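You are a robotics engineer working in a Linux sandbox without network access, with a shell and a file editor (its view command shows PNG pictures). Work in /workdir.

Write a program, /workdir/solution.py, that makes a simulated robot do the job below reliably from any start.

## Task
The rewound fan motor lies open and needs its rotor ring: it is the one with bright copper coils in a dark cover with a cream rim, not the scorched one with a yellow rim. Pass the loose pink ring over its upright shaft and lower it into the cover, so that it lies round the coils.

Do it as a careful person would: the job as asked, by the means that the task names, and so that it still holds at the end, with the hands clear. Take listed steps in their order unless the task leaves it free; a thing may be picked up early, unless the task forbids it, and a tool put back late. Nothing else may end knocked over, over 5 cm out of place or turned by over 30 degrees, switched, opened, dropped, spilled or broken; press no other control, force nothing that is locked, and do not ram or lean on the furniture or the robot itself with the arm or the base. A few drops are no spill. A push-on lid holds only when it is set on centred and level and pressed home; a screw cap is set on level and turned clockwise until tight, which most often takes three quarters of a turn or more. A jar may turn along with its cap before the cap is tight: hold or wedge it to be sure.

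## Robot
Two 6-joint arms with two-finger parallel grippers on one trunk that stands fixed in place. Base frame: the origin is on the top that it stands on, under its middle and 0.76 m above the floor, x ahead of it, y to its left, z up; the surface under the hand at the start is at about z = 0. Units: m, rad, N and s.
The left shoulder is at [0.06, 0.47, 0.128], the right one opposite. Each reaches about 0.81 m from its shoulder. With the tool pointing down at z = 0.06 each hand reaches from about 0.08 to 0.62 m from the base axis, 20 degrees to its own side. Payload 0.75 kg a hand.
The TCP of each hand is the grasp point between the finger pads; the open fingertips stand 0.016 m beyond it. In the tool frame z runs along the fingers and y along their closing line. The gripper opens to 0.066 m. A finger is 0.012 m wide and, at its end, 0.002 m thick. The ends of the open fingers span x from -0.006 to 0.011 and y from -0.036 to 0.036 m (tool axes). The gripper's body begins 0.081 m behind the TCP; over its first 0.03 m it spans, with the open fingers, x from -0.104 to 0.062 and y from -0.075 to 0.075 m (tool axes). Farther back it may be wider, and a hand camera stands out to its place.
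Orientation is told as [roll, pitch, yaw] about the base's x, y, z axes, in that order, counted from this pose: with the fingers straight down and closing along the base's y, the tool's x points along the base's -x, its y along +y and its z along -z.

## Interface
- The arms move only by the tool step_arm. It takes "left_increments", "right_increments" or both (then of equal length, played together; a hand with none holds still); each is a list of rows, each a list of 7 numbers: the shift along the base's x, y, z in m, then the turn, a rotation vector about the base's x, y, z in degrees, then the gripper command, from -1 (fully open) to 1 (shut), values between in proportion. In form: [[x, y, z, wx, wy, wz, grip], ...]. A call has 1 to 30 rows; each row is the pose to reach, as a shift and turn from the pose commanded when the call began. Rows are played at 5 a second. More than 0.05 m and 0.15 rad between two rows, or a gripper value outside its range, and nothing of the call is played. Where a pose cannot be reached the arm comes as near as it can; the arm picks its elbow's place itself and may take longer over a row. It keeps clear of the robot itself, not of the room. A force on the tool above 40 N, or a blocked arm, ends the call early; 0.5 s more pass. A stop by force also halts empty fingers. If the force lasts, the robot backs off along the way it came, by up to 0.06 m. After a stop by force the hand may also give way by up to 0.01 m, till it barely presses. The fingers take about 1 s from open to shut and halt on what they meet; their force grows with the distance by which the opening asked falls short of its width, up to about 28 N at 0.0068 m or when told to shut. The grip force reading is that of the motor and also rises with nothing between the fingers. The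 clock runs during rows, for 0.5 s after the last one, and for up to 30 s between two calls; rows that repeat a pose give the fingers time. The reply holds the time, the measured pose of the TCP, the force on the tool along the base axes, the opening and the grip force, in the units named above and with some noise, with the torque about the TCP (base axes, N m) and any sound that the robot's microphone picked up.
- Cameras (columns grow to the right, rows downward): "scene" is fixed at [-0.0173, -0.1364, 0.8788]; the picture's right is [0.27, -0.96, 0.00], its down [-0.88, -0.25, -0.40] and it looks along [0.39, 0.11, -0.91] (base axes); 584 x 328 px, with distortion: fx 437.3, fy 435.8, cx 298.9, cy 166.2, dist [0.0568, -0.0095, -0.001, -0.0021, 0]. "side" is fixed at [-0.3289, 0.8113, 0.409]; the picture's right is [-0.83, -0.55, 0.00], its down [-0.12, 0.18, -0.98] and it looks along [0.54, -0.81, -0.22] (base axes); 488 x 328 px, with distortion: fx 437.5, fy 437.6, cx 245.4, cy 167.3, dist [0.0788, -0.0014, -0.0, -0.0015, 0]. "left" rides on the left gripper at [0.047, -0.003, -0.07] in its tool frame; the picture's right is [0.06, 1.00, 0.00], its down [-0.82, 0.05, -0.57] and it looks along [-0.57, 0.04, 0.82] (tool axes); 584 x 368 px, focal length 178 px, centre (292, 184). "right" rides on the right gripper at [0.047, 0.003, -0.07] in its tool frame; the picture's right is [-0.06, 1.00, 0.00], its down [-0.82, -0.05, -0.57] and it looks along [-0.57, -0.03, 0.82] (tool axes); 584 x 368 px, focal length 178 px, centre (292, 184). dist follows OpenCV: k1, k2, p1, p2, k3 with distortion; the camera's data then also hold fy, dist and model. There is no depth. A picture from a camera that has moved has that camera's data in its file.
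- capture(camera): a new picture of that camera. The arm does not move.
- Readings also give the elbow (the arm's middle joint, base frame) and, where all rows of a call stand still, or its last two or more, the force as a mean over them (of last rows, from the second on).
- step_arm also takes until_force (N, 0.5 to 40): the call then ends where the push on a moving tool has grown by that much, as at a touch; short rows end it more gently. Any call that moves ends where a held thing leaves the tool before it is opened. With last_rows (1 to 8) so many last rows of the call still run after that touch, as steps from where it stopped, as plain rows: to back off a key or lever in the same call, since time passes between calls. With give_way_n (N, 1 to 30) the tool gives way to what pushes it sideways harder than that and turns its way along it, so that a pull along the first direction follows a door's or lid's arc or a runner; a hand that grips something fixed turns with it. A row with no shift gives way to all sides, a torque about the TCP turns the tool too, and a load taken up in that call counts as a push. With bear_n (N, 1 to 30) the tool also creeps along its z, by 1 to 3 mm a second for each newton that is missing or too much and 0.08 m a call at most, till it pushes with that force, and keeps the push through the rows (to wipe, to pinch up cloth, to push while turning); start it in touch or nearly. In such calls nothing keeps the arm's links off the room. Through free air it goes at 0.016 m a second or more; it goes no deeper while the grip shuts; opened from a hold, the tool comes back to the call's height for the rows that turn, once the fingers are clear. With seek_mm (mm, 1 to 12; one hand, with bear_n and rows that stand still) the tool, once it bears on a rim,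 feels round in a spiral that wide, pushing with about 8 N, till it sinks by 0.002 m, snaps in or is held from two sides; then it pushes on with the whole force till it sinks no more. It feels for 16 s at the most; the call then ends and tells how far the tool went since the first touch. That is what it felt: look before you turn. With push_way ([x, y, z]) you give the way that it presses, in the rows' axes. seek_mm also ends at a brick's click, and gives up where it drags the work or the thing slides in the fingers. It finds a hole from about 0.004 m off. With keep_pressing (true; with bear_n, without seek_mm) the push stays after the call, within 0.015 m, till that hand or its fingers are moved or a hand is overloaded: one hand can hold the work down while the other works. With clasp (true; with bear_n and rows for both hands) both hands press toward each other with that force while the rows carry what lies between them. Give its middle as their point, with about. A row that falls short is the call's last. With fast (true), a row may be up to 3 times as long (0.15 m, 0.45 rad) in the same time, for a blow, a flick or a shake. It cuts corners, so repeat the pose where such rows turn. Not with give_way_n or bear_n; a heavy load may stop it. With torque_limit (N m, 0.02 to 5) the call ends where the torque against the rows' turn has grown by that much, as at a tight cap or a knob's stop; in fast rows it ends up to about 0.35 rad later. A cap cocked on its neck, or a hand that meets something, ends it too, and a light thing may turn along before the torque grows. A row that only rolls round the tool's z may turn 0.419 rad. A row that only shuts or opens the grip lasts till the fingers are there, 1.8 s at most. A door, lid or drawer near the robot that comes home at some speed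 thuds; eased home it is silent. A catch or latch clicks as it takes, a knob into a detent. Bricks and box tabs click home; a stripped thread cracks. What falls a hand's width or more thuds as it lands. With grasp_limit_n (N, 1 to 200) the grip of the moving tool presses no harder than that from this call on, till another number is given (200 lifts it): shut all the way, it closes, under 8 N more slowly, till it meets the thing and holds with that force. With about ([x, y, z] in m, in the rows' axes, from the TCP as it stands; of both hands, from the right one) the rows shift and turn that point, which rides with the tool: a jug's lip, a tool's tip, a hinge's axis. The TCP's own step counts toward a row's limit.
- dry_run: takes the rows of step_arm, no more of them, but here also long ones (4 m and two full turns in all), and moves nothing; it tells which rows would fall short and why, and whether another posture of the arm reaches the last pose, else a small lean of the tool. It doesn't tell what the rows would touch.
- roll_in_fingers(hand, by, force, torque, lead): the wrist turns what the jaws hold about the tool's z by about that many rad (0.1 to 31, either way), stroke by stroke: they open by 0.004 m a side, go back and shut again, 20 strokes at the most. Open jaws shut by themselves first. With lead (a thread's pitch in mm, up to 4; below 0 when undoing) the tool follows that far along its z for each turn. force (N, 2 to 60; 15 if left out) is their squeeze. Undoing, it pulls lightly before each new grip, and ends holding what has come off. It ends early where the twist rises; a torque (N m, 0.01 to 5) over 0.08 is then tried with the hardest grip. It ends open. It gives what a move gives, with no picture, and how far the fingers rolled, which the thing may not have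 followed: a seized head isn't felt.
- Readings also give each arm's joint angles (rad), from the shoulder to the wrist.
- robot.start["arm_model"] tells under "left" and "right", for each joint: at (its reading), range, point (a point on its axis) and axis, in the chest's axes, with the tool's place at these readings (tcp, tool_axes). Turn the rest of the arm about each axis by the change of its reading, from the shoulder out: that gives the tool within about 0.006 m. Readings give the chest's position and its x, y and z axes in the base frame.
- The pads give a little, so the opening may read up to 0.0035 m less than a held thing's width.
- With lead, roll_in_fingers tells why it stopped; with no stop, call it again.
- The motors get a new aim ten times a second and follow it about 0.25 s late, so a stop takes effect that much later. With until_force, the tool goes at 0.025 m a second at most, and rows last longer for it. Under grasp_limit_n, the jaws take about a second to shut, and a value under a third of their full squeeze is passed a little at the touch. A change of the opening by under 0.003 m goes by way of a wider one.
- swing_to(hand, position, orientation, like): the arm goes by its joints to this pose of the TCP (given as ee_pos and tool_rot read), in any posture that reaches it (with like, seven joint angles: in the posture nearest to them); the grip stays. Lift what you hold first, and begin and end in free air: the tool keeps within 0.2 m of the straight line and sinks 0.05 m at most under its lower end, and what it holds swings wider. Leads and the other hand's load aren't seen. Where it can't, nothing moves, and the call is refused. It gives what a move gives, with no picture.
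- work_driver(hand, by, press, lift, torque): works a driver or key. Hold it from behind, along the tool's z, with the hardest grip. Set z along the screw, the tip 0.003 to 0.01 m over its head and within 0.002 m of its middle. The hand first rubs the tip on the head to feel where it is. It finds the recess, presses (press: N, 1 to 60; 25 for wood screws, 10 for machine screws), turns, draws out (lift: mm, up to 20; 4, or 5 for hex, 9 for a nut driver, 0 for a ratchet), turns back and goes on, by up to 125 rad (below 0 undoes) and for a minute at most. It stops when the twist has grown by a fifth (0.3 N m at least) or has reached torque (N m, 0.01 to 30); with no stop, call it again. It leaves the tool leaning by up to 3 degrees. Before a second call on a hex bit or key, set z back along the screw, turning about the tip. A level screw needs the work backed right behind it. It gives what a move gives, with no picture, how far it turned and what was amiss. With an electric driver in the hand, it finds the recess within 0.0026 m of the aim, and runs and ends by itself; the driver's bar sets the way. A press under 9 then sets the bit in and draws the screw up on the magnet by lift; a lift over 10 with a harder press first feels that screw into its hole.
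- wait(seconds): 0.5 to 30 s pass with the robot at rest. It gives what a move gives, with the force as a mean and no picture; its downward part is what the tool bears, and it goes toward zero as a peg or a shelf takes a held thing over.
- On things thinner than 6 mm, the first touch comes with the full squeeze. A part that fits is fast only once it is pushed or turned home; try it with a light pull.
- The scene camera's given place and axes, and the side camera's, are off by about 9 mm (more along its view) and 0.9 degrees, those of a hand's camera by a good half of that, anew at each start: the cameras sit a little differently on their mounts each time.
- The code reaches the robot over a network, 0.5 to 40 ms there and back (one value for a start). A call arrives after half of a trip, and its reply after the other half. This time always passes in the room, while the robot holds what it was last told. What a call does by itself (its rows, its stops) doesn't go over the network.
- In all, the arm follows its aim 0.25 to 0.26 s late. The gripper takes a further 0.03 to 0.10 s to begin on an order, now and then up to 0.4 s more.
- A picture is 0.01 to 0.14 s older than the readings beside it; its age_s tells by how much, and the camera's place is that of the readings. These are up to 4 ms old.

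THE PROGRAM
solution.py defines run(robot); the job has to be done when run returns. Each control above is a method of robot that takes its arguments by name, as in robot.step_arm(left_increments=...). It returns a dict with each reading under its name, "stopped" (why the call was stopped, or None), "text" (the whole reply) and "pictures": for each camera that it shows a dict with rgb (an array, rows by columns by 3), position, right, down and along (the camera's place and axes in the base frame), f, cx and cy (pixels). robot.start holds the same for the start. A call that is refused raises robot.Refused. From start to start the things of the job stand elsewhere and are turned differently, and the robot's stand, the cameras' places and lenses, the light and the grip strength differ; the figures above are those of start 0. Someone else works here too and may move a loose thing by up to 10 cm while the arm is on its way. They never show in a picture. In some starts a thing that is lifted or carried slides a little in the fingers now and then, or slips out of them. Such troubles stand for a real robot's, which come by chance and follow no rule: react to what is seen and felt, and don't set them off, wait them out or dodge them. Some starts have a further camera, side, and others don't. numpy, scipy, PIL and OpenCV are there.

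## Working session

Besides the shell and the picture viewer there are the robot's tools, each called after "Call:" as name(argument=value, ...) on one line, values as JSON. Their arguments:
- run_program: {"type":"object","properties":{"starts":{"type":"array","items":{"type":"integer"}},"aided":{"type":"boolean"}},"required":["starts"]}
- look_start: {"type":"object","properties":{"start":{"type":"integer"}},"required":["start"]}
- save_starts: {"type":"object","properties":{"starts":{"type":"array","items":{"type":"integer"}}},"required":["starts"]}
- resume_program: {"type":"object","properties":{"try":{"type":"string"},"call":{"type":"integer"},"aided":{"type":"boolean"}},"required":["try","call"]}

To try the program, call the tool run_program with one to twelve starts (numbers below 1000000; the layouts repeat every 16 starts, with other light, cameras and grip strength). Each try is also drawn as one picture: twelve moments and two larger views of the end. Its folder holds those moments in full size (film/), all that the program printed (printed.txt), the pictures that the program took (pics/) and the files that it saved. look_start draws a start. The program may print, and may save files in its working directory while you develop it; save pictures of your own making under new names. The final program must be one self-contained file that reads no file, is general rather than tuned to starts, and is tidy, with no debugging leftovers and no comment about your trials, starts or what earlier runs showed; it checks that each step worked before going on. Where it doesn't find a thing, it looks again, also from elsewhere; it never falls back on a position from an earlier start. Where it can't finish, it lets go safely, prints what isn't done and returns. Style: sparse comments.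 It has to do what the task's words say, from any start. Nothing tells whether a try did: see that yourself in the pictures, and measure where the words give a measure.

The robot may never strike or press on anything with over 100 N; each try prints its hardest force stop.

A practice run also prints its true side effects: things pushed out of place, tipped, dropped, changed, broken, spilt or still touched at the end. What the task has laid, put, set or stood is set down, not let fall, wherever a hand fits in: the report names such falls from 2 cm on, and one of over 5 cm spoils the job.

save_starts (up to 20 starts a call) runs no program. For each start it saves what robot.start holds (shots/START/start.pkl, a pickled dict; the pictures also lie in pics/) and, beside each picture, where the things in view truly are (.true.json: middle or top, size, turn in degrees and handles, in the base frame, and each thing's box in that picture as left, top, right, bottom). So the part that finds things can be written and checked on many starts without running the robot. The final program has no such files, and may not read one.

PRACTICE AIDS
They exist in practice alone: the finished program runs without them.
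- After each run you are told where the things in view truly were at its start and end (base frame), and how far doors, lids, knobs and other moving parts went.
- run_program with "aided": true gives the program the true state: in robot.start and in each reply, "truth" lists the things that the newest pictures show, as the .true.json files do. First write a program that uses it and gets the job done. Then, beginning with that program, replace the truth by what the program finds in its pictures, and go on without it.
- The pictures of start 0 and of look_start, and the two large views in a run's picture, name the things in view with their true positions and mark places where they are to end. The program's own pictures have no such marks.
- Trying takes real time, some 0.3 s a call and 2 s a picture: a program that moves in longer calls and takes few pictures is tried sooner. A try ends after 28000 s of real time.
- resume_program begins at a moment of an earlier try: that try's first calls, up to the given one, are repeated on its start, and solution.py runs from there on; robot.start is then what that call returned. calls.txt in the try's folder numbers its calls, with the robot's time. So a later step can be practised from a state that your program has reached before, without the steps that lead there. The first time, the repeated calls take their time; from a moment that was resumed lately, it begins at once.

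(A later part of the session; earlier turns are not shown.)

Call:
run_program(starts=[2,3,4,7], aided=true)

```text
start 2: the program ran to its end; ended at 114 s after 80 calls; force stops 0; side effects: none; picture: runs/021_start2/film.png
truly, at the start (base frame, m): old fan rotor ring middle [0.296, -0.187, 0.012], turned 80.0 degrees; rewound fan bottom cover middle [0.29, 0.02, 0.018], turned 90.0 degrees; rewound fan stator middle [0.29, 0.02, 0.077], turned 90.0 degrees; slot insulating paper middle [0.45, -0.212, 0.0]; leather wallet middle [0.478, -0.312, 0.014], turned 76.0 degrees; hexagonal pot middle [0.443, 0.165, 0.02], turned 96.0 degrees; thin screwdriver middle [0.421, 0.076, 0.006], turned -143.0 degrees; plastic tub middle [0.3, -0.41, 0.043], turned 90.0 degrees; combination pliers handle middle [0.37, 0.257, 0.007], turned to 0.0 degrees (shut 0.0, open 32.0); finned motor housing middle [0.542, -0.085, 0.067], turned 90.0 degrees; combination pliers middle [0.351, 0.264, 0.007], turned -144.0 degrees; grey fan top cover middle [0.258, 0.322, 0.073], turned 130.0 degrees; grey fan stator middle [0.258, 0.322, 0.093], turned 130.0 degrees; short screwdriver middle [0.424, 0.252, 0.01], turned -128.0 degrees; grey fan bottom cover middle [0.258, 0.322, 0.034], turned 130.0 degrees; old fan top cover middle [0.603, 0.168, 0.057], turned 90.0 degrees
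truly, at the end (base frame, m): old fan rotor ring middle [0.291, 0.02, 0.032], turned 58.0 degrees; rewound fan bottom cover middle [0.29, 0.02, 0.018], turned 90.0 degrees; grey fan top cover middle [0.258, 0.322, 0.073], turned 130.0 degrees; grey fan stator middle [0.258, 0.322, 0.093], turned 130.0 degrees; grey fan bottom cover middle [0.258, 0.322, 0.034], turned 130.0 degrees; plastic tub middle [0.3, -0.41, 0.043], turned 90.0 degrees; notebook middle [0.29, 0.359, 0.008], turned 50.0 degrees; combination pliers middle [0.351, 0.264, 0.007], turned -144.0 degrees; combination pliers handle middle [0.37, 0.257, 0.007], turned to 0.0 degrees (shut 0.0, open 32.0); steel scale pan middle [0.36, 0.496, 0.056], turned 90.0 degrees; pin punch middle [0.41, 0.35, 0.004], turned -137.0 degrees; wire scale middle [0.294, 0.525, 0.017], turned 70.0 degrees; short screwdriver middle [0.424, 0.252, 0.01], turned -128.0 degrees; old capacitor middle [0.428, 0.44, 0.01], turned 62.0 degrees; tare key middle [0.204, 0.558, 0.021], slid to -0.0 (shut 0.0, open 0.002); leather wallet middle [0.478, -0.312, 0.014], turned 76.0 degrees
truly, parts that move: combination pliers handle turns from 0 (shut) to 32 (open) degrees: 0 at the start, 0 to 0 on the way, 0 at the end; tare key slides from 0 (shut) to 2 (open) mm: -0 at the start, -0 to -0 on the way, -0 at the end
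The ring lies round the coils.

start 3: the program ran to its end; ended at 125 s after 89 calls; force stops 0; side effects: none; picture: runs/021_start3/film.png
truly, at the start (base frame, m): old fan rotor ring middle [0.225, -0.119, 0.012], turned 81.0 degrees; rewound fan bottom cover middle [0.34, 0.12, 0.018], turned 90.0 degrees; rewound fan stator middle [0.34, 0.12, 0.077], turned 90.0 degrees; slot insulating paper middle [0.5, -0.112, 0.0]; finned motor housing middle [0.592, 0.015, 0.067], turned 90.0 degrees; plastic tub middle [0.35, -0.31, 0.043], turned 90.0 degrees; leather wallet middle [0.528, -0.212, 0.014], turned 76.0 degrees; grey fan top cover middle [0.308, 0.422, 0.073], turned 130.0 degrees; thin screwdriver middle [0.471, 0.176, 0.006], turned -143.0 degrees; hexagonal pot middle [0.493, 0.265, 0.02], turned 96.0 degrees; grey fan stator middle [0.308, 0.422, 0.093], turned 130.0 degrees; combination pliers handle middle [0.419, 0.358, 0.007], turned to 0.0 degrees (shut 0.0, open 32.0); grey fan bottom cover middle [0.308, 0.422, 0.034], turned 130.0 degrees; combination pliers middle [0.401, 0.364, 0.007], turned -144.0 degrees; short screwdriver middle [0.474, 0.352, 0.01], turned -128.0 degrees; notebook middle [0.34, 0.459, 0.008], turned 50.0 degrees
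truly, at the end (base frame, m): old fan rotor ring middle [0.339, 0.12, 0.032], turned 58.0 degrees; rewound fan bottom cover middle [0.34, 0.12, 0.018], turned 90.0 degrees; grey fan top cover middle [0.308, 0.422, 0.073], turned 130.0 degrees; plastic tub middle [0.35, -0.31, 0.043], turned 90.0 degrees; grey fan bottom cover middle [0.308, 0.422, 0.034], turned 130.0 degrees; notebook middle [0.34, 0.459, 0.008], turned 50.0 degrees; combination pliers middle [0.401, 0.364, 0.007], turned -144.0 degrees; combination pliers handle middle [0.419, 0.358, 0.007], turned to 0.0 degrees (shut 0.0, open 32.0); rewound fan stator middle [0.34, 0.12, 0.077], turned 90.0 degrees; hexagonal pot middle [0.493, 0.265, 0.02], turned 96.0 degrees; short screwdriver middle [0.474, 0.352, 0.01], turned -128.0 degrees; pin punch middle [0.46, 0.45, 0.004], turned -137.0 degrees; thin screwdriver middle [0.471, 0.176, 0.006], turned -143.0 degrees; parts tray middle [0.43, -0.55, 0.013], turned 90.0 degrees; steel scale pan middle [0.41, 0.596, 0.056], turned 90.0 degrees; leather wallet middle [0.528, -0.212, 0.014], turned 76.0 degrees
truly, parts that move: combination pliers handle turns from 0 (shut) to 32 (open) degrees: 0 at the start, 0 to 0 on the way, 0 at the end
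The ring lies round the coils.

start 4: the program ran to its end; ended at 141 s after 99 calls; force stops 0; side effects: none; picture: runs/021_start4/film.png
truly, at the start (base frame, m): old fan rotor ring middle [0.268, -0.238, 0.012], turned -165.0 degrees; rewound fan bottom cover middle [0.34, 0.02, 0.018], turned 90.0 degrees; rewound fan stator middle [0.34, 0.02, 0.077], turned 90.0 degrees; hexagonal pot middle [0.493, 0.165, 0.02], turned 96.0 degrees; thin screwdriver middle [0.471, 0.076, 0.006], turned -143.0 degrees; grey fan top cover middle [0.308, 0.322, 0.073], turned 130.0 degrees; combination pliers handle middle [0.419, 0.258, 0.007], turned to 0.0 degrees (shut 0.0, open 32.0); grey fan stator middle [0.308, 0.322, 0.093], turned 130.0 degrees; combination pliers middle [0.401, 0.264, 0.007], turned -144.0 degrees; grey fan bottom cover middle [0.308, 0.322, 0.034], turned 130.0 degrees; short screwdriver middle [0.474, 0.252, 0.01], turned -128.0 degrees; plastic tub middle [0.35, -0.41, 0.043], turned 90.0 degrees; slot insulating paper middle [0.5, -0.212, 0.0]; notebook middle [0.34, 0.359, 0.008], turned 50.0 degrees; finned motor housing middle [0.592, -0.085, 0.067], turned 90.0 degrees; pin punch middle [0.46, 0.35, 0.004], turned -137.0 degrees
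truly, at the end (base frame, m): old fan rotor ring middle [0.341, 0.02, 0.032], turned 170.0 degrees; rewound fan bottom cover middle [0.342, 0.02, 0.018], turned 91.0 degrees; grey fan top cover middle [0.308, 0.322, 0.073], turned 130.0 degrees; grey fan stator middle [0.308, 0.322, 0.093], turned 130.0 degrees; grey fan bottom cover middle [0.308, 0.322, 0.034], turned 130.0 degrees; plastic tub middle [0.35, -0.41, 0.043], turned 90.0 degrees; notebook middle [0.34, 0.359, 0.008], turned 50.0 degrees; combination pliers middle [0.401, 0.264, 0.007], turned -144.0 degrees; combination pliers handle middle [0.419, 0.258, 0.007], turned to 0.0 degrees (shut 0.0, open 32.0); steel scale pan middle [0.41, 0.496, 0.056], turned 90.0 degrees; wire scale middle [0.343, 0.525, 0.017], turned 70.0 degrees; pin punch middle [0.46, 0.35, 0.004], turned -137.0 degrees; short screwdriver middle [0.474, 0.252, 0.01], turned -128.0 degrees; old capacitor middle [0.478, 0.44, 0.01], turned 62.0 degrees; leather wallet middle [0.528, -0.312, 0.014], turned 76.0 degrees; hexagonal pot middle [0.493, 0.165, 0.02], turned 96.0 degrees
truly, parts that move: combination pliers handle turns from 0 (shut) to 32 (open) degrees: 0 at the start, 0 to 0 on the way, 0 at the end
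The ring lies round the coils.

start 7: the program ran to its end; ended at 129 s after 89 calls; force stops 0; side effects: none; picture: runs/021_start7/film.png
truly, at the start (base frame, m): old fan rotor ring middle [0.281, -0.229, 0.012], turned -118.0 degrees; rewound fan bottom cover middle [0.34, 0.02, 0.018], turned 90.0 degrees; rewound fan stator middle [0.34, 0.02, 0.077], turned 90.0 degrees; thin screwdriver middle [0.471, 0.076, 0.006], turned -143.0 degrees; hexagonal pot middle [0.493, 0.165, 0.02], turned 96.0 degrees; combination pliers handle middle [0.419, 0.258, 0.007], turned to 0.0 degrees (shut 0.0, open 32.0); grey fan top cover middle [0.308, 0.322, 0.073], turned 130.0 degrees; combination pliers middle [0.401, 0.264, 0.007], turned -144.0 degrees; grey fan stator middle [0.308, 0.322, 0.093], turned 130.0 degrees; grey fan bottom cover middle [0.308, 0.322, 0.034], turned 130.0 degrees; short screwdriver middle [0.474, 0.252, 0.01], turned -128.0 degrees; finned motor housing middle [0.592, -0.085, 0.067], turned 90.0 degrees; plastic tub middle [0.35, -0.41, 0.043], turned 90.0 degrees; slot insulating paper middle [0.5, -0.212, 0.0]; notebook middle [0.34, 0.359, 0.008], turned 50.0 degrees; old fan top cover middle [0.653, 0.168, 0.057], turned 90.0 degrees
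truly, at the end (base frame, m): old fan rotor ring middle [0.34, 0.019, 0.032], turned -144.0 degrees; rewound fan bottom cover middle [0.341, 0.019, 0.018], turned 90.0 degrees; grey fan top cover middle [0.308, 0.322, 0.073], turned 130.0 degrees; grey fan stator middle [0.308, 0.322, 0.093], turned 130.0 degrees; grey fan bottom cover middle [0.308, 0.322, 0.034], turned 130.0 degrees; plastic tub middle [0.35, -0.41, 0.043], turned 90.0 degrees; notebook middle [0.34, 0.359, 0.008], turned 50.0 degrees; combination pliers middle [0.401, 0.264, 0.007], turned -144.0 degrees; combination pliers handle middle [0.419, 0.258, 0.007], turned to 0.0 degrees (shut 0.0, open 32.0); steel scale pan middle [0.41, 0.496, 0.056], turned 90.0 degrees; wire scale middle [0.343, 0.525, 0.017], turned 70.0 degrees; tare key middle [0.254, 0.558, 0.021], slid to -0.0 (shut 0.0, open 0.002); pin punch middle [0.46, 0.35, 0.004], turned -137.0 degrees; short screwdriver middle [0.474, 0.252, 0.01], turned -128.0 degrees; old capacitor middle [0.478, 0.44, 0.01], turned 62.0 degrees; leather wallet middle [0.528, -0.312, 0.014], turned 76.0 degrees
truly, parts that move: combination pliers handle turns from 0 (shut) to 32 (open) degrees: 0 at the start, 0 to 0 on the way, 0 at the end; tare key slides from 0 (shut) to 2 (open) mm: -0 at the start, -0 to -0 on the way, -0 at the end
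The ring lies round the coils.
```

```bash
cd /workdir; for s in 2 3 4 7; do echo == $s; grep -A11 'TEST' runs/021_start$s/trace.txt | cut -c1-112 | grep -v '^> [gr]'; done; grep -A40 '< rejoin' runs/021_start4/trace.txt | cut -c1-112 | tail -n 28 | head -n 18
```

```text
== 2
> TEST drop ['left']
  #46 l T[-141 -169  79 t1] [-141.5 -165.7 74.9 l-1.0,1.7] r0.56/253 m0.00/0 z105 o12.6 F[-1 -3 -1]
  #47 r T[-141 -169  79 t1] [-142.3 -167.8 81.2 l3.3,0.6] r0.74/352 m0.19/6 z101 o12.3 F[  3   6 -11]
  #49 l T[ -79 -101 176 t2] [-83.7 -100.4 173.2 l-1.0,1.8] r0.53/222 m0.87/98 z200 o11.9 F[ -3   3 -10]
  #50 r T[ -78 -101 177 t2] [-76.6 -100.4 171.9 l0.9,1.1] r0.67/325 m0.91/112 z200 o12.8 F[ -5 -14 -10]
  #52 l T[   4   -3 179 t2] [4.7 -4.1 180.1 l1.0,-2.8] r0.48/233 m0.91/202 z207 o12.9 F[  9 -10   0]
  #53 r T[   4   -3 179 t2] [3.2 -1.9 178.9 l0.6,-1.5] r0.68/303 m0.90/189 z197 o11.7 F[ -8 -20  -9]
< thread [3.9 -3.0 179.5 l0.8,-2.1] az90/90 ['left', 'right']
> lower #53 t70
  #55 l T[  -2    5 110 t1] [-1.2 5.5 110.9 l0.6,-1.4] r0.51/253 m0.91/201 z138 o12.9 F[  7 -10   0]
  #56 r T[  -2    5 110 t1] [-2.7 5.3 110.2 l-0.1,-0.7] r0.65/296 m0.83/206 z130 o11.9 F[3 1 3]
  #58 l T[   0    1  80 t4] [0.5 2.0 81.5 l0.0,-3.7] r0.43/215 m0.87/193 z112 o13.9 F[0 0 2]
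== 3
> TEST drop ['right']
  #48 l T[ -80  -96 185 t3] [-89.0 -91.4 181.4 l-1.0,1.9] r0.69/325 m0.93/77 z202 o10.7 F[ 3 -2 -8]
  #52 r T[ -81  -96 186 t3] [-76.8 -99.1 178.6 l0.2,0.9] r0.70/370 m0.88/115 z250 o44.2 F[ 4  7 -2]
  #56 r T[ -81  -97 187 t3] [-76.3 -99.9 180.9 l0.3,1.8] r0.63/298 m0.86/111 z216 o44.2 F[ -6 -12  -5]
< grasp True az95/85 ['left', 'right']
< rejoin True az95/85 ['left', 'right']
  #58 l T[ -82  -98 186 t2] [-90.6 -92.2 183.0 l-0.6,1.5] r0.68/337 m0.91/72 z204 o11.3 F[ 2 -5 -4]
  #59 r T[ -82  -98 186 t2] [-77.3 -100.7 180.1 l0.6,0.8] r0.62/277 m0.84/121 z214 o14.7 F[-3 -5  0]
  #61 l T[  -8  -18 179 t3] [-9.2 -18.6 177.9 l-1.6,-3.2] r0.64/326 m0.89/177 z204 o12.8 F[-13   6 -12]
  #62 r T[  -7  -18 179 t3] [-5.6 -17.4 180.6 l-1.1,-2.7] r0.64/236 m0.83/151 z201 o13.0 F[-12 -20  -4]
== 4
> TEST drop ['right']
  #69 l T[  -8    0 191 t6] [-7.7 -2.2 190.1 l1.5,5.3] r0.60/228 m0.91/192 z206 o10.7 F[ 10 -14  -3]
  #70 r T[  -8    1 191 t6] [-8.8 -1.5 190.6 l1.0,5.7] r0.66/298 m0.92/166 z212 o15.2 F[-9 -9 -1]
< thread [-8.2 -1.9 190.3 l1.2,5.5] az90/90 ['left', 'right']
> lower #70 t94
  #72 l T[  -1    3 121 t6] [-1.3 3.4 121.1 l3.5,-4.7] r0.62/314 m0.91/214 z151 o13.9 F[ 4 -9  0]
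  #73 r T[  -1    3 120 t6] [-0.9 1.8 109.7 l-0.1,5.9] r0.24/108 m0.87/202 z131 o11.8 F[0 5 6]
  #74 r T[  -2    3 120 t6] [-2.7 4.9 120.0 l3.1,-4.3] r0.62/195 m0.87/200 z131 o11.8 F[0 5 6]
  #76 l T[   0    1  82 t4] [0.1 1.1 81.8 l0.4,-4.4] r0.54/275 m0.88/209 z112 o14.2 F[ 2 -5  3]
  #77 r T[   0    0  81 t4] [-0.6 1.9 80.9 l0.4,-4.0] r0.58/184 m0.76/171 z92 o11.7 F[0 6 4]
  #79 l T[   0    0  63 t2] [0.5 -0.5 61.9 l-0.3,-1.5] r0.57/289 m0.87/179 z90 o12.9 F[ 2 -7  6]
  #80 r T[   0    0  62 t2] [0.1 0.3 62.3 l-0.9,-1.5] r0.46/158 m0.77/162 z75 o12.6 F[1 8 2]
== 7
> TEST drop ['left']
  #54 r T[   8   -4 101 t0] [7.3 -4.1 101.6 l0.4,0.4] r0.62/310 m0.83/185 z127 o11.4 F[2 3 0]
  #58 l T[   8   -5 100 t0] [8.2 -5.9 99.4 l0.7,0.7] r0.52/296 m0.83/186 z163 o44.1 F[-12  13  -6]
  #61 l T[   8   -5  99 t1] [8.7 -5.3 99.0 l0.4,0.5] r0.55/209 m0.81/184 z123 o44.1 F[ 4 -2  7]
< grasp True az90/90 ['right', 'left']
< rejoin True az90/90 ['right', 'left']
  #63 r T[   8   -4  97 t2] [6.9 -4.0 97.0 l1.0,1.6] r0.55/292 m0.83/184 z124 o11.8 F[-2 -1 -2]
  #64 l T[   8   -4  97 t2] [8.3 -3.9 97.2 l0.6,1.6] r0.49/178 m0.87/200 z119 o11.6 F[ 1 -2  3]
  #66 r T[   1    0  73 t3] [0.8 0.1 72.9 l0.1,2.8] r0.62/338 m0.75/162 z102 o12.0 F[1 2 1]
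  #67 l T[   1    0  72 t3] [1.7 -0.1 71.5 l0.1,3.0] r0.55/194 m0.81/169 z93 o11.1 F[ 7 -6  3]
```

```bash
cd /workdir; ls; wc -l src/*; cat build.sh; cat src/a_head.py src/b_vision.py
```

```text
__pycache__
build.sh
dev
pics
runs
shots
solution.py
src
start0
   44 src/a_head.py
  295 src/b_vision.py
  107 src/c_arms.py
  388 src/d_job.py
  834 total
#!/bin/bash
cd /workdir; cat src/a_head.py src/b_vision.py src/c_arms.py src/d_job.py > solution.py
[ "$1" = dev ] && cat dev/wrap.py >> solution.py
python -m py_compile solution.py && wc -l solution.py
"""Carry the pink rotor ring over the rewound motor's shaft with both hands and lower it round the coils."""
from functools import partial

import cv2
import numpy as np
from scipy.optimize import least_squares
from scipy.spatial.transform import Rotation

RING_IN, RING_MID, RING_OUT, RING_H = 0.070, 0.075, 0.081, 0.0245
# Radius and height of the circles that show on the ring, from its top face.
TOP_IN, TOP_OUT = (0.0701, 0.0), (0.0794, 0.0)
LIP_IN, LIP_OUT = (0.0697, -0.0046), (0.0808, -0.0041)
FOOT_TOP, FOOT_END = (0.0694, -0.0202), (0.071, -0.0248)
COVER_R, WELL_R = 0.0967, 0.0814
SEAT_Z, FLANGE_Z, STATOR_Z, SHAFT_Z = 0.02, 0.036, 0.042, 0.15
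UP = np.array([0.0, 0.0, 1.0])

HANDS = ('left', 'right')
DOWN = np.diag([-1.0, 1.0, -1.0])
FINGERTIP, WRIST, REACH = 0.016, 0.2, 0.58
# Boxes round the fingers and the body, in the tool's frame.
GRIPPER = (((-0.01, -0.025, -0.04), (0.012, 0.025, 0.016)), ((-0.03, -0.05, -0.081), (0.06, 0.05, -0.04)),
           ((-0.104, -0.075, -0.2), (0.062, 0.075, -0.081)))
LEAN, DEPTH, AZIMUTHS = np.radians(15), 0.017, np.radians(np.arange(60, 126, 5))
TRAVEL_Z, CROSSING_Z, TOW_Z, LOWEST_TCP, BERTH = 0.2, 0.172, 0.027, 0.055, 0.225
# How far a disc may lie from where it is expected.
LOOSE = np.array([0.02, 0.02, 0.015, 0.07, 0.07])
HELD = np.array([0.008, 0.008, 0.012, 0.1, 0.1])
SWUNG = np.array([0.012, 0.012, 0.025, 0.3, 0.3])
NEAR = np.array([0.008, 0.008, 0.006, 0.04, 0.04])


def unit(v):
    return v / max(np.linalg.norm(v), 1e-9)


def flat(v):
    return np.array([v[0], v[1], 0.0])


def heading(angle):
    return np.array([np.cos(angle), np.sin(angle), 0.0])



# A disc's pose is [x, y, z, nx, ny]: the middle of its top face and the slopes of its normal.

def normal(pose):
    return unit(np.array([pose[3], pose[4], 1.0]))


def disc_pose(centre, n):
    return np.array([*centre, n[0] / n[2], n[1] / n[2]])


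def tilt(pose):
    return np.degrees(np.arctan(np.hypot(pose[3], pose[4])))


def on_disc(pose, radius, height, angle):
    pose = np.asarray(pose, float)[..., None, :]
    n = np.concatenate([pose[..., 3:], np.ones_like(pose[..., :1])], -1)
    n /= np.linalg.norm(n, axis=-1, keepdims=True)
    a = np.array([1.0, 0.0, 0.0]) - n[..., :1] * n
    a /= np.linalg.norm(a, axis=-1, keepdims=True)
    radius, height, angle = (np.asarray(v)[..., None] for v in (radius, height, angle))
    return pose[..., :3] + height * n + radius * (np.cos(angle) * a + np.sin(angle) * np.cross(n, a))


class View:
    """One picture with its camera, white-balanced on the bench and split into a few channels."""

    def __init__(self, picture, opening=None):
        self.eye = np.array(picture['position'], float)
        self.axes = np.array([picture['right'], picture['down'], picture['along']], float)
        self.focal = np.array([picture['f'], picture.get('fy', picture['f'])], float)
        self.middle = np.array([picture['cx'], picture['cy']], float)
        self.dist = picture.get('dist')
        rgb = cv2.GaussianBlur(np.asarray(picture['rgb'], np.float32), (0, 0), 0.7)
        self.free = np.ones(rgb.shape[:2], bool)
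        self.free[:3] = self.free[-3:] = self.free[:, :3] = self.free[:, -3:] = False
        if opening is not None:
            v, u = np.indices(self.free.shape)
            beside = np.abs(u - self.middle[0]) - 5 * opening * self.focal[0]
            self.free[v > self.middle[1] - 34 + 0.45 * np.clip(beside - 8, 0, 45) + np.maximum(beside - 200, 0)] = False
        top, low = rgb.max(2), rgb.min(2)
        pale = (low > 0.7 * top) & (top > 0.5 * np.percentile(top, 95)) & (top < 250)
        white = np.median(rgb[pale], 0) if pale.sum() > 500 else np.full(3, 180.0)
        self.rgb = rgb / white.astype(np.float32)
        r, g, b = np.moveaxis(self.rgb, 2, 0)
        level = (r + g + b) / 3
        self.light = np.log(level + 0.15)
        self.pink = np.clip((r - g + 4 * np.minimum(b - g, 0)) / (level + 0.25), 0, 0.3)
        self.copper = np.clip(np.minimum(r - g, 2.5 * (g - b)), 0, 0.3)
        self.channels = [self.pink, self.pink + 0.12 * self.light, 0.3 * self.light]

    def project(self, points):
        d = (points - self.eye) @ self.axes.T
        xy = d[..., :2] / np.maximum(d[..., 2:], 1e-3)
        if self.dist is not None:
            k1, k2, p1, p2, k3 = self.dist
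            x, y = xy[..., 0], xy[..., 1]
            r2 = np.minimum(x * x + y * y, 2.0)
            gain = 1 + r2 * (k1 + r2 * (k2 + r2 * k3))
            xy = np.stack([x * gain + 2 * p1 * x * y + p2 * (r2 + 2 * x * x),
                           y * gain + 2 * p2 * x * y + p1 * (r2 + 2 * y * y)], -1)
        return self.middle + self.focal * xy

    @staticmethod
    def sample(image, uv):
        uv = np.clip(uv, -10, 5000).astype(np.float32)
        rows = uv.reshape(-1, uv.shape[-2], 2)
        parts = [cv2.remap(image, part[..., 0], part[..., 1], cv2.INTER_LINEAR)
                 for part in np.array_split(rows, len(rows) // 30000 + 1)]
        return np.concatenate(parts).reshape(uv.shape[:-1] + image.shape[2:])

    def shows(self, uv):
        index = np.clip(np.rint(uv), 0, np.array(self.free.shape[::-1]) - 1).astype(int)
        return self.free[index[..., 1], index[..., 0]]

    def behind_ring(self, points, ring):
        n = normal(ring)
        rise = (self.eye - ring[:3]) @ n
        drop = np.maximum((self.eye - points) @ n, 1e-4)
        share = (rise + np.linspace(0, RING_H, 9)[:, None]) / drop
        off = self.eye + share[..., None] * (points - self.eye) - ring[:3]
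        radius = np.linalg.norm(off - (off @ n)[..., None] * n, axis=-1)
        return ((np.abs(radius - RING_MID) < 0.009) & (share < 1)).any(0)


PINK, PINK_AND_LIGHT, LIGHT = range(3)
ANGLES = np.arange(360) * np.pi / 180


def edge_rows(radius, height, outward, channel, angles):
    """Rows of radius, height, angle, sign of the channel's outward step, channel."""
    return np.column_stack(np.broadcast_arrays(radius, height, angles, outward, channel))


def circle_frames(view, pose, radius, height, angle):
    """Pixels of points on circles, their outward normals in the picture and their spacing."""
    uv = view.project(on_disc(pose, radius, height, angle))
    tangent = view.project(on_disc(pose, radius, height, angle + ANGLES[1])) - uv
    length = np.linalg.norm(tangent, axis=1) + 1e-9
    across = tangent[:, ::-1] * [1, -1] / length[:, None]
    outward = view.project(on_disc(pose, radius + 0.001, height, angle)) - uv
    return uv, across * np.sign((across * outward).sum(1, keepdims=True)), length


def ring_edges(view, pose):
    rows = []
    for side, top, lip in ((1, TOP_OUT, LIP_OUT), (-1, TOP_IN, LIP_IN)):
        uv, across, _ = circle_frames(view, pose, *top, ANGLES)
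        lip_px = side * ((view.project(on_disc(pose, *lip, ANGLES)) - uv) * across).sum(1)
        rows += [edge_rows(*top, -side, PINK_AND_LIGHT, ANGLES[lip_px <= 0]),
                 edge_rows(*lip, -side, PINK, ANGLES[lip_px > 0]),
                 edge_rows(*top, -side, LIGHT, ANGLES[lip_px > 4])]
    wide = ANGLES[lip_px > 4]
    return np.concatenate(rows + [edge_rows(*FOOT_TOP, -1, PINK, wide), edge_rows(*FOOT_END, 1, PINK, wide)])


def motor_edges(view, pose, ring=None):
    rows = np.concatenate([edge_rows(COVER_R, 0.0, 1, LIGHT, ANGLES), edge_rows(WELL_R, 0.0, 1, LIGHT, ANGLES)])
    points = on_disc(pose, *rows[:, :3].T)
    ray = points - view.eye
    shaft = pose[:3] + np.linspace(0.03, SHAFT_Z - FLANGE_Z, 12)[:, None] * normal(pose) - view.eye
    along = (shaft @ ray.T) / (ray * ray).sum(1)
    hidden = (np.linalg.norm(shaft[:, None] - along[..., None] * ray, axis=-1) < 0.012).any(0)
    if ring is not None:
        hidden |= view.behind_ring(points, ring)
    return rows[~hidden]


def edge_frames(view, pose, rows):
    """The rows in view, thinned to even steps in the picture."""
    uv, across, length = circle_frames(view, pose, *rows[:, :3].T)
    spaced = np.diff(np.floor(np.cumsum(np.minimum(0.4 * length, 1))), prepend=0) > 0
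    seen = view.shows(uv) & spaced
    return rows[seen], uv[seen], across[seen]


def match_edges(view, rows, uv, across, reach):
    steps = np.arange(-reach - 1.5, reach + 1.6, 0.5)
    line = uv[:, None] + steps[:, None] * across[:, None]
    profile = np.choose(rows[:, 4:].astype(int), [view.sample(c, line) for c in view.channels])
    rise = rows[:, 3:4] * (profile[:, 4:] - profile[:, :-4])
    steps = steps[2:-2]
    best = np.argmax(rise[:, 1:-1] * np.exp(-0.5 * (steps[1:-1] / reach) ** 2), 1) + 1
    before, peak, after = (rise[np.arange(len(rows)), best + k] for k in (-1, 0, 1))
    found = (peak > 0.02) & (peak >= before) & (peak >= after)
    offset = steps[best] + 0.25 * (before - after) / np.minimum(before - 2 * peak + after, -1e-6)
    return found, uv + offset[:, None] * across


class Fit:
    def __init__(self, pose, support=0.0, count=0, info=None):
        self.pose, self.support, self.count, self.info = pose, support, count, info


def fit_disc(view, edges, pose, spread, reaches=(8, 5, 3, 2, 2), prior=None):
    """Move a disc onto the picture's edges; spread is how far it may lie from the prior."""
    pose = np.array(pose, float)
    prior = pose.copy() if prior is None else prior
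    for reach in reaches:
        rows, uv, across = edge_frames(view, pose, edges(view, pose))
        if len(rows) < 20:
            return Fit(pose)
        found, hits = match_edges(view, rows, uv, across, reach)
        soft = max(0.6, reach / 4)

        def misses(p):
            return ((view.project(on_disc(p, *rows[found, :3].T)) - hits[found]) * across[found]).sum(1)

        def cost(p):
            miss = misses(p) / soft
            return np.concatenate([0.4 * np.sign(miss) * np.sqrt(np.log1p(miss ** 2)), (p - prior) / spread])

        result = least_squares(cost, pose, x_scale=[1e-3] * 3 + [1e-2] * 2, max_nfev=15)
        pose = result.x
    count = int((np.abs(misses(pose)) < 1.2).sum())
    return Fit(pose, count / len(rows), count, result.jac.T @ result.jac)


def probe(view, image, poses, radius, height, angles):
    uv = view.project(on_disc(poses, radius, height, angles))
    return view.sample(image, uv), view.shows(uv)


def ring_score(view, poses):
    """How much pinker than their sides the top face and the foot of each guessed ring are."""
    angles, guess = ANGLES[::9], poses.mean(0)
    top = on_disc(guess, RING_MID, 0.0, angles)
    facing = ((view.eye - top) * (top - guess[:3])).sum(1) / (RING_MID * np.linalg.norm(view.eye - top, axis=1))
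    face, seen = probe(view, view.pink, poses, RING_MID, 0.0, angles)
    outside = probe(view, view.pink, poses, RING_OUT + 0.003, np.where(facing > 0.2, -0.008, 0.0), angles)[0]
    inside = probe(view, view.pink, poses, RING_IN - 0.003, np.where(facing < -0.2, -0.008, 0.0), angles)[0]
    score = (seen * (face - 0.75 * (outside + inside))).sum(1)
    far = angles[facing < -0.5]
    if len(far):
        foot, seen = probe(view, view.pink, poses, RING_IN, -0.0225, far)
        sides = sum(probe(view, view.pink, poses, RING_IN, height, far)[0] for height in (-0.014, -0.031))
        score += (seen * (foot - 0.75 * sides)).sum(1)
    return score / (0.3 * len(angles))


def motor_score(view, poses, ring=None):
    """How well each guess has a dark flange on a lighter ground and copper inside."""
    angles, guess = ANGLES[::9], poses.mean(0)
    flange = probe(view, view.light, poses, 0.091, 0.0, angles)[0]
    ground, seen = probe(view, view.light, poses, 0.105, 0.0, angles)
    coils, coils_seen = probe(view, view.copper, poses, 0.053, 0.013, angles)
    if ring is not None:
        seen &= ~view.behind_ring(on_disc(guess, COVER_R, 0.0, angles), ring)
    return (seen * np.clip(ground - flange, -0.2, 0.5) + coils_seen * np.minimum(coils, 0.15) * 3).mean(1)


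def search(view, score, prior, spread):
    """Narrow a cloud of guesses round the prior down to the one that scores best."""
    rng = np.random.default_rng(0)
    mean, cover = prior, np.diag(spread ** 2)
    for count in (4000, 1500, 1000, 1000):
        poses = rng.multivariate_normal(mean, cover, count)
        value = score(view, poses) - 0.004 * (((poses - prior) / spread) ** 2).sum(1)
        best = poses[np.argsort(-value)[:30]]
        mean, cover = best.mean(0), 1.5 * np.cov(best.T)
    return best[0]


def locate(view, score, edges, prior, spread):
    prior, spread = np.array(prior, float), np.array(spread, float)
    starts = (search(view, score, prior, spread), prior)
    return max((fit_disc(view, edges, start, spread, prior=prior) for start in starts), key=lambda fit: fit.count)


def locate_ring(view, prior, spread):
    return locate(view, ring_score, ring_edges, prior, spread)


def locate_motor(view, prior, spread, ring=None):
    return locate(view, partial(motor_score, ring=ring), partial(motor_edges, ring=ring), prior, spread)




def round_marks(view, image, height, band, blanks, count):
    """Where a plan view at that height shows a bright band of these radii between blank ones."""
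    cell = 0.004
    x, y = np.meshgrid(np.arange(-0.1, 0.8, cell), np.arange(-0.8, 0.8, cell), indexing='ij')
    uv = view.project(np.stack([x, y, np.full_like(x, height)], -1))
    plan = view.sample(image, uv) * view.shows(uv)
    radius = cell * np.hypot(*(np.indices((53, 53)) - 26))
    masks = [(radius > low) & (radius < high) for low, high in (band, *blanks)]
    kernel = masks[0] / masks[0].sum() - sum(mask / mask.sum() for mask in masks[1:]) / len(blanks)
    score = cv2.filter2D(plan, -1, kernel.astype(np.float32), borderType=cv2.BORDER_CONSTANT)
    for _ in range(count):
        at = np.unravel_index(np.argmax(score), score.shape)
        if score[at] < 0.015:
            return
        yield np.array([x[at], y[at]])
        score[np.hypot(x - x[at], y - y[at]) < 0.08] = 0


def is_ring(fit):
    return fit.support > 0.4 and fit.count > 70 or fit.support > 0.25 and fit.count > 135


def is_motor(fit):
    return fit.support > 0.55 and fit.count > 60


def find_ring(view, spread):
    """The ring anywhere in the picture, on the bench or on top of something."""
    fits = [locate_ring(view, [*xy, height, 0, 0], spread)
            for height in (RING_H, 0.06)
            for xy in round_marks(view, view.pink, height, (0.07, 0.081), ((0.056, 0.066), (0.085, 0.095)), 1)]
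    fits = [fit for fit in fits if fit.support > 0.45 and fit.count > 70]
    return max(fits, key=lambda fit: fit.count).pose if fits else None


def colours(view, pose, radius, height):
    uv = view.project(on_disc(pose, radius, height, ANGLES))
    return view.sample(view.rgb, uv), view.shows(uv)


def is_rewound(view, pose):
    """Bright copper coils, and a rim that is cream rather than yellow."""
    coils = np.concatenate([rgb[seen] for rgb, seen in (colours(view, pose, r, 0.013) for r in (0.04, 0.047, 0.054))])
    rims = [colours(view, pose, r, h) for r, h in ((0.098, 0.0), (0.0995, 0.0), (0.1, -0.003))]
    yellow = np.max([(rgb[:, 1] - rgb[:, 2]) / (rgb.mean(1) + 0.15) for rgb, _ in rims], 0)[rims[0][1]]
    return (len(coils) > 200 and len(yellow) > 60 and np.percentile(coils[:, 0] - coils[:, 2], 90) > 0.455
            and np.percentile(yellow, 80) < 0.16)


def find_motor(view, spread):
    for xy in round_marks(view, view.copper, 0.05, (0.03, 0.062), ((0.075, 0.1),), 3):
        fit = locate_motor(view, [*xy, FLANGE_Z, 0, 0], spread)
        if is_motor(fit) and is_rewound(view, fit.pose):
            return fit.pose
    return None
```

```bash
cd /workdir; cat src/c_arms.py
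```

```text
def spin(vector):
    return Rotation.from_rotvec(vector).as_matrix()


def grip_for(opening):
    return float(np.clip(1 - opening / 0.033, -1, 1))


def grip_pose(hand, ring, azimuth, lean, depth):
    """The tool astride the ring's wall, leaning outward; the right hand is opposite the left one."""
    bearing = azimuth if hand == 'left' else azimuth - np.pi
    out = heading(bearing)
    rotation = spin(lean * np.cross(UP, out)) @ spin((azimuth - np.pi / 2) * UP) @ DOWN
    wall = on_disc(ring, RING_MID, -depth / 2, np.array([bearing]))[0]
    return wall + (depth / 2 / np.cos(lean) - FINGERTIP) * rotation[:, 2], rotation


def shaft_gap(pose, motor):
    """The distance from the gripper's fingers and body to the motor's shaft."""
    shaft = np.array([[motor[0], motor[1], z] for z in np.linspace(0.05, SHAFT_Z, 11)])
    local = (shaft - pose[0]) @ pose[1]
    return min(np.linalg.norm(local - np.clip(local, low, high), axis=1).min() for low, high in GRIPPER) - 0.008


class Arms:
    """Keeps the newest readings and moves the hands by what these fall short of a goal."""

    def __init__(self, robot):
        self.robot, self.now = robot, robot.start
        self.grip = dict.fromkeys(HANDS, -1.0)
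        self.shoulder = {hand: np.add(self.now['chest position'], self.now['arm_model'][hand]['point'][1])
                         for hand in HANDS}

    def position(self, hand):
        return np.array(self.now[f'{hand}_ee_pos'])

    def rotation(self, hand):
        return Rotation.from_euler('xyz', self.now[f'{hand}_tool_rot']).as_matrix() @ DOWN

    def holds(self, hand):
        return self.grip[hand] == 1 and 0.005 < self.now[f'{hand}_opening'] < 0.028

    def view(self, camera):
        return View(self.robot.capture(camera=camera)['pictures'][camera], self.now.get(f'{camera}_opening'))

    def stretch(self, hand, pose):
        """How far the wrist would lie beyond the arm's reach."""
        return np.linalg.norm(pose[0] - WRIST * pose[1][:, 2] - self.shoulder[hand]) - REACH

    def pull_in(self, hand, pose):
        """The level shift that brings a pose within reach."""
        arm = pose[0] - WRIST * pose[1][:, 2] - self.shoulder[hand]
        excess = np.linalg.norm(flat(arm)) - np.sqrt(max(REACH ** 2 - arm[2] ** 2, 0))
        return -max(excess, 0) * unit(flat(arm))

    def play(self, paths):
        """Play rows of (shift, turn) for each hand; False if they were cut short."""
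        self.now = self.robot.step_arm(**{
            f'{hand}_increments': [[float(v) for v in (*shift, *np.degrees(turn), self.grip[hand])]
                                   for shift, turn in rows] for hand, rows in paths.items()})
        return not self.now['stopped'] and not any('out of reach' in key for key in self.now)

    def shift(self, moves, step):
        longest = max(np.linalg.norm(shift) for shift, _ in moves.values())
        widest = max(np.linalg.norm(turn) for _, turn in moves.values())
        count = int(np.clip(np.ceil(max(longest / step, widest / 0.12)), 1, 30))
        return self.play({hand: [(shift * k / count, turn * k / count) for k in range(1, count + 1)]
                          for hand, (shift, turn) in moves.items()})

    def go(self, poses, step=0.035, passes=1):
        for k in range(passes):
            moves = {}
            for hand, (position, rotation) in poses.items():
                goal = position + self.pull_in(hand, (position, rotation))
                moves[hand] = goal - self.position(hand), Rotation.from_matrix(rotation @ self.rotation(hand).T).as_rotvec()
            if k and max(np.linalg.norm(shift) for shift, _ in moves.values()) < 0.002:
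                break
            if not self.shift(moves, step):
                return False
        return True

    def set_grip(self, hands, opening):
        self.grip.update(dict.fromkeys(hands, grip_for(opening)))
        self.play({hand: [(np.zeros(3), np.zeros(3))] * 4 for hand in hands})

    def rise(self, hands, height=TRAVEL_Z):
        low = {hand: self.position(hand) for hand in hands if self.position(hand)[2] < height - 0.015}
        if low:
            self.go({hand: (flat(p) + min(height, p[2] + 0.05) * UP, self.rotation(hand)) for hand, p in low.items()}, 0.015)
            self.go({hand: (flat(p) + height * UP, self.rotation(hand)) for hand, p in low.items()})

    def travel(self, poses):
        """Up, across above everything on the bench, and down to the poses."""
        far = [hand for hand in poses if np.linalg.norm(flat(poses[hand][0] - self.position(hand))) > 0.03]
        if far:
            self.rise(far)
            if not self.go({hand: (flat(poses[hand][0]) + max(poses[hand][0][2], TRAVEL_Z) * UP, poses[hand][1]) for hand in far}):
                return False
        return self.go(poses, 0.025, passes=2)

    def park(self, hands=HANDS):
        poses = {hand: (np.array([0.24, 0.68 * self.shoulder[hand][1], 0.27]), DOWN) for hand in hands}
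        poses = {hand: pose for hand, pose in poses.items() if np.linalg.norm(pose[0] - self.position(hand)) > 0.03}
        if poses:
            self.travel(poses)
```

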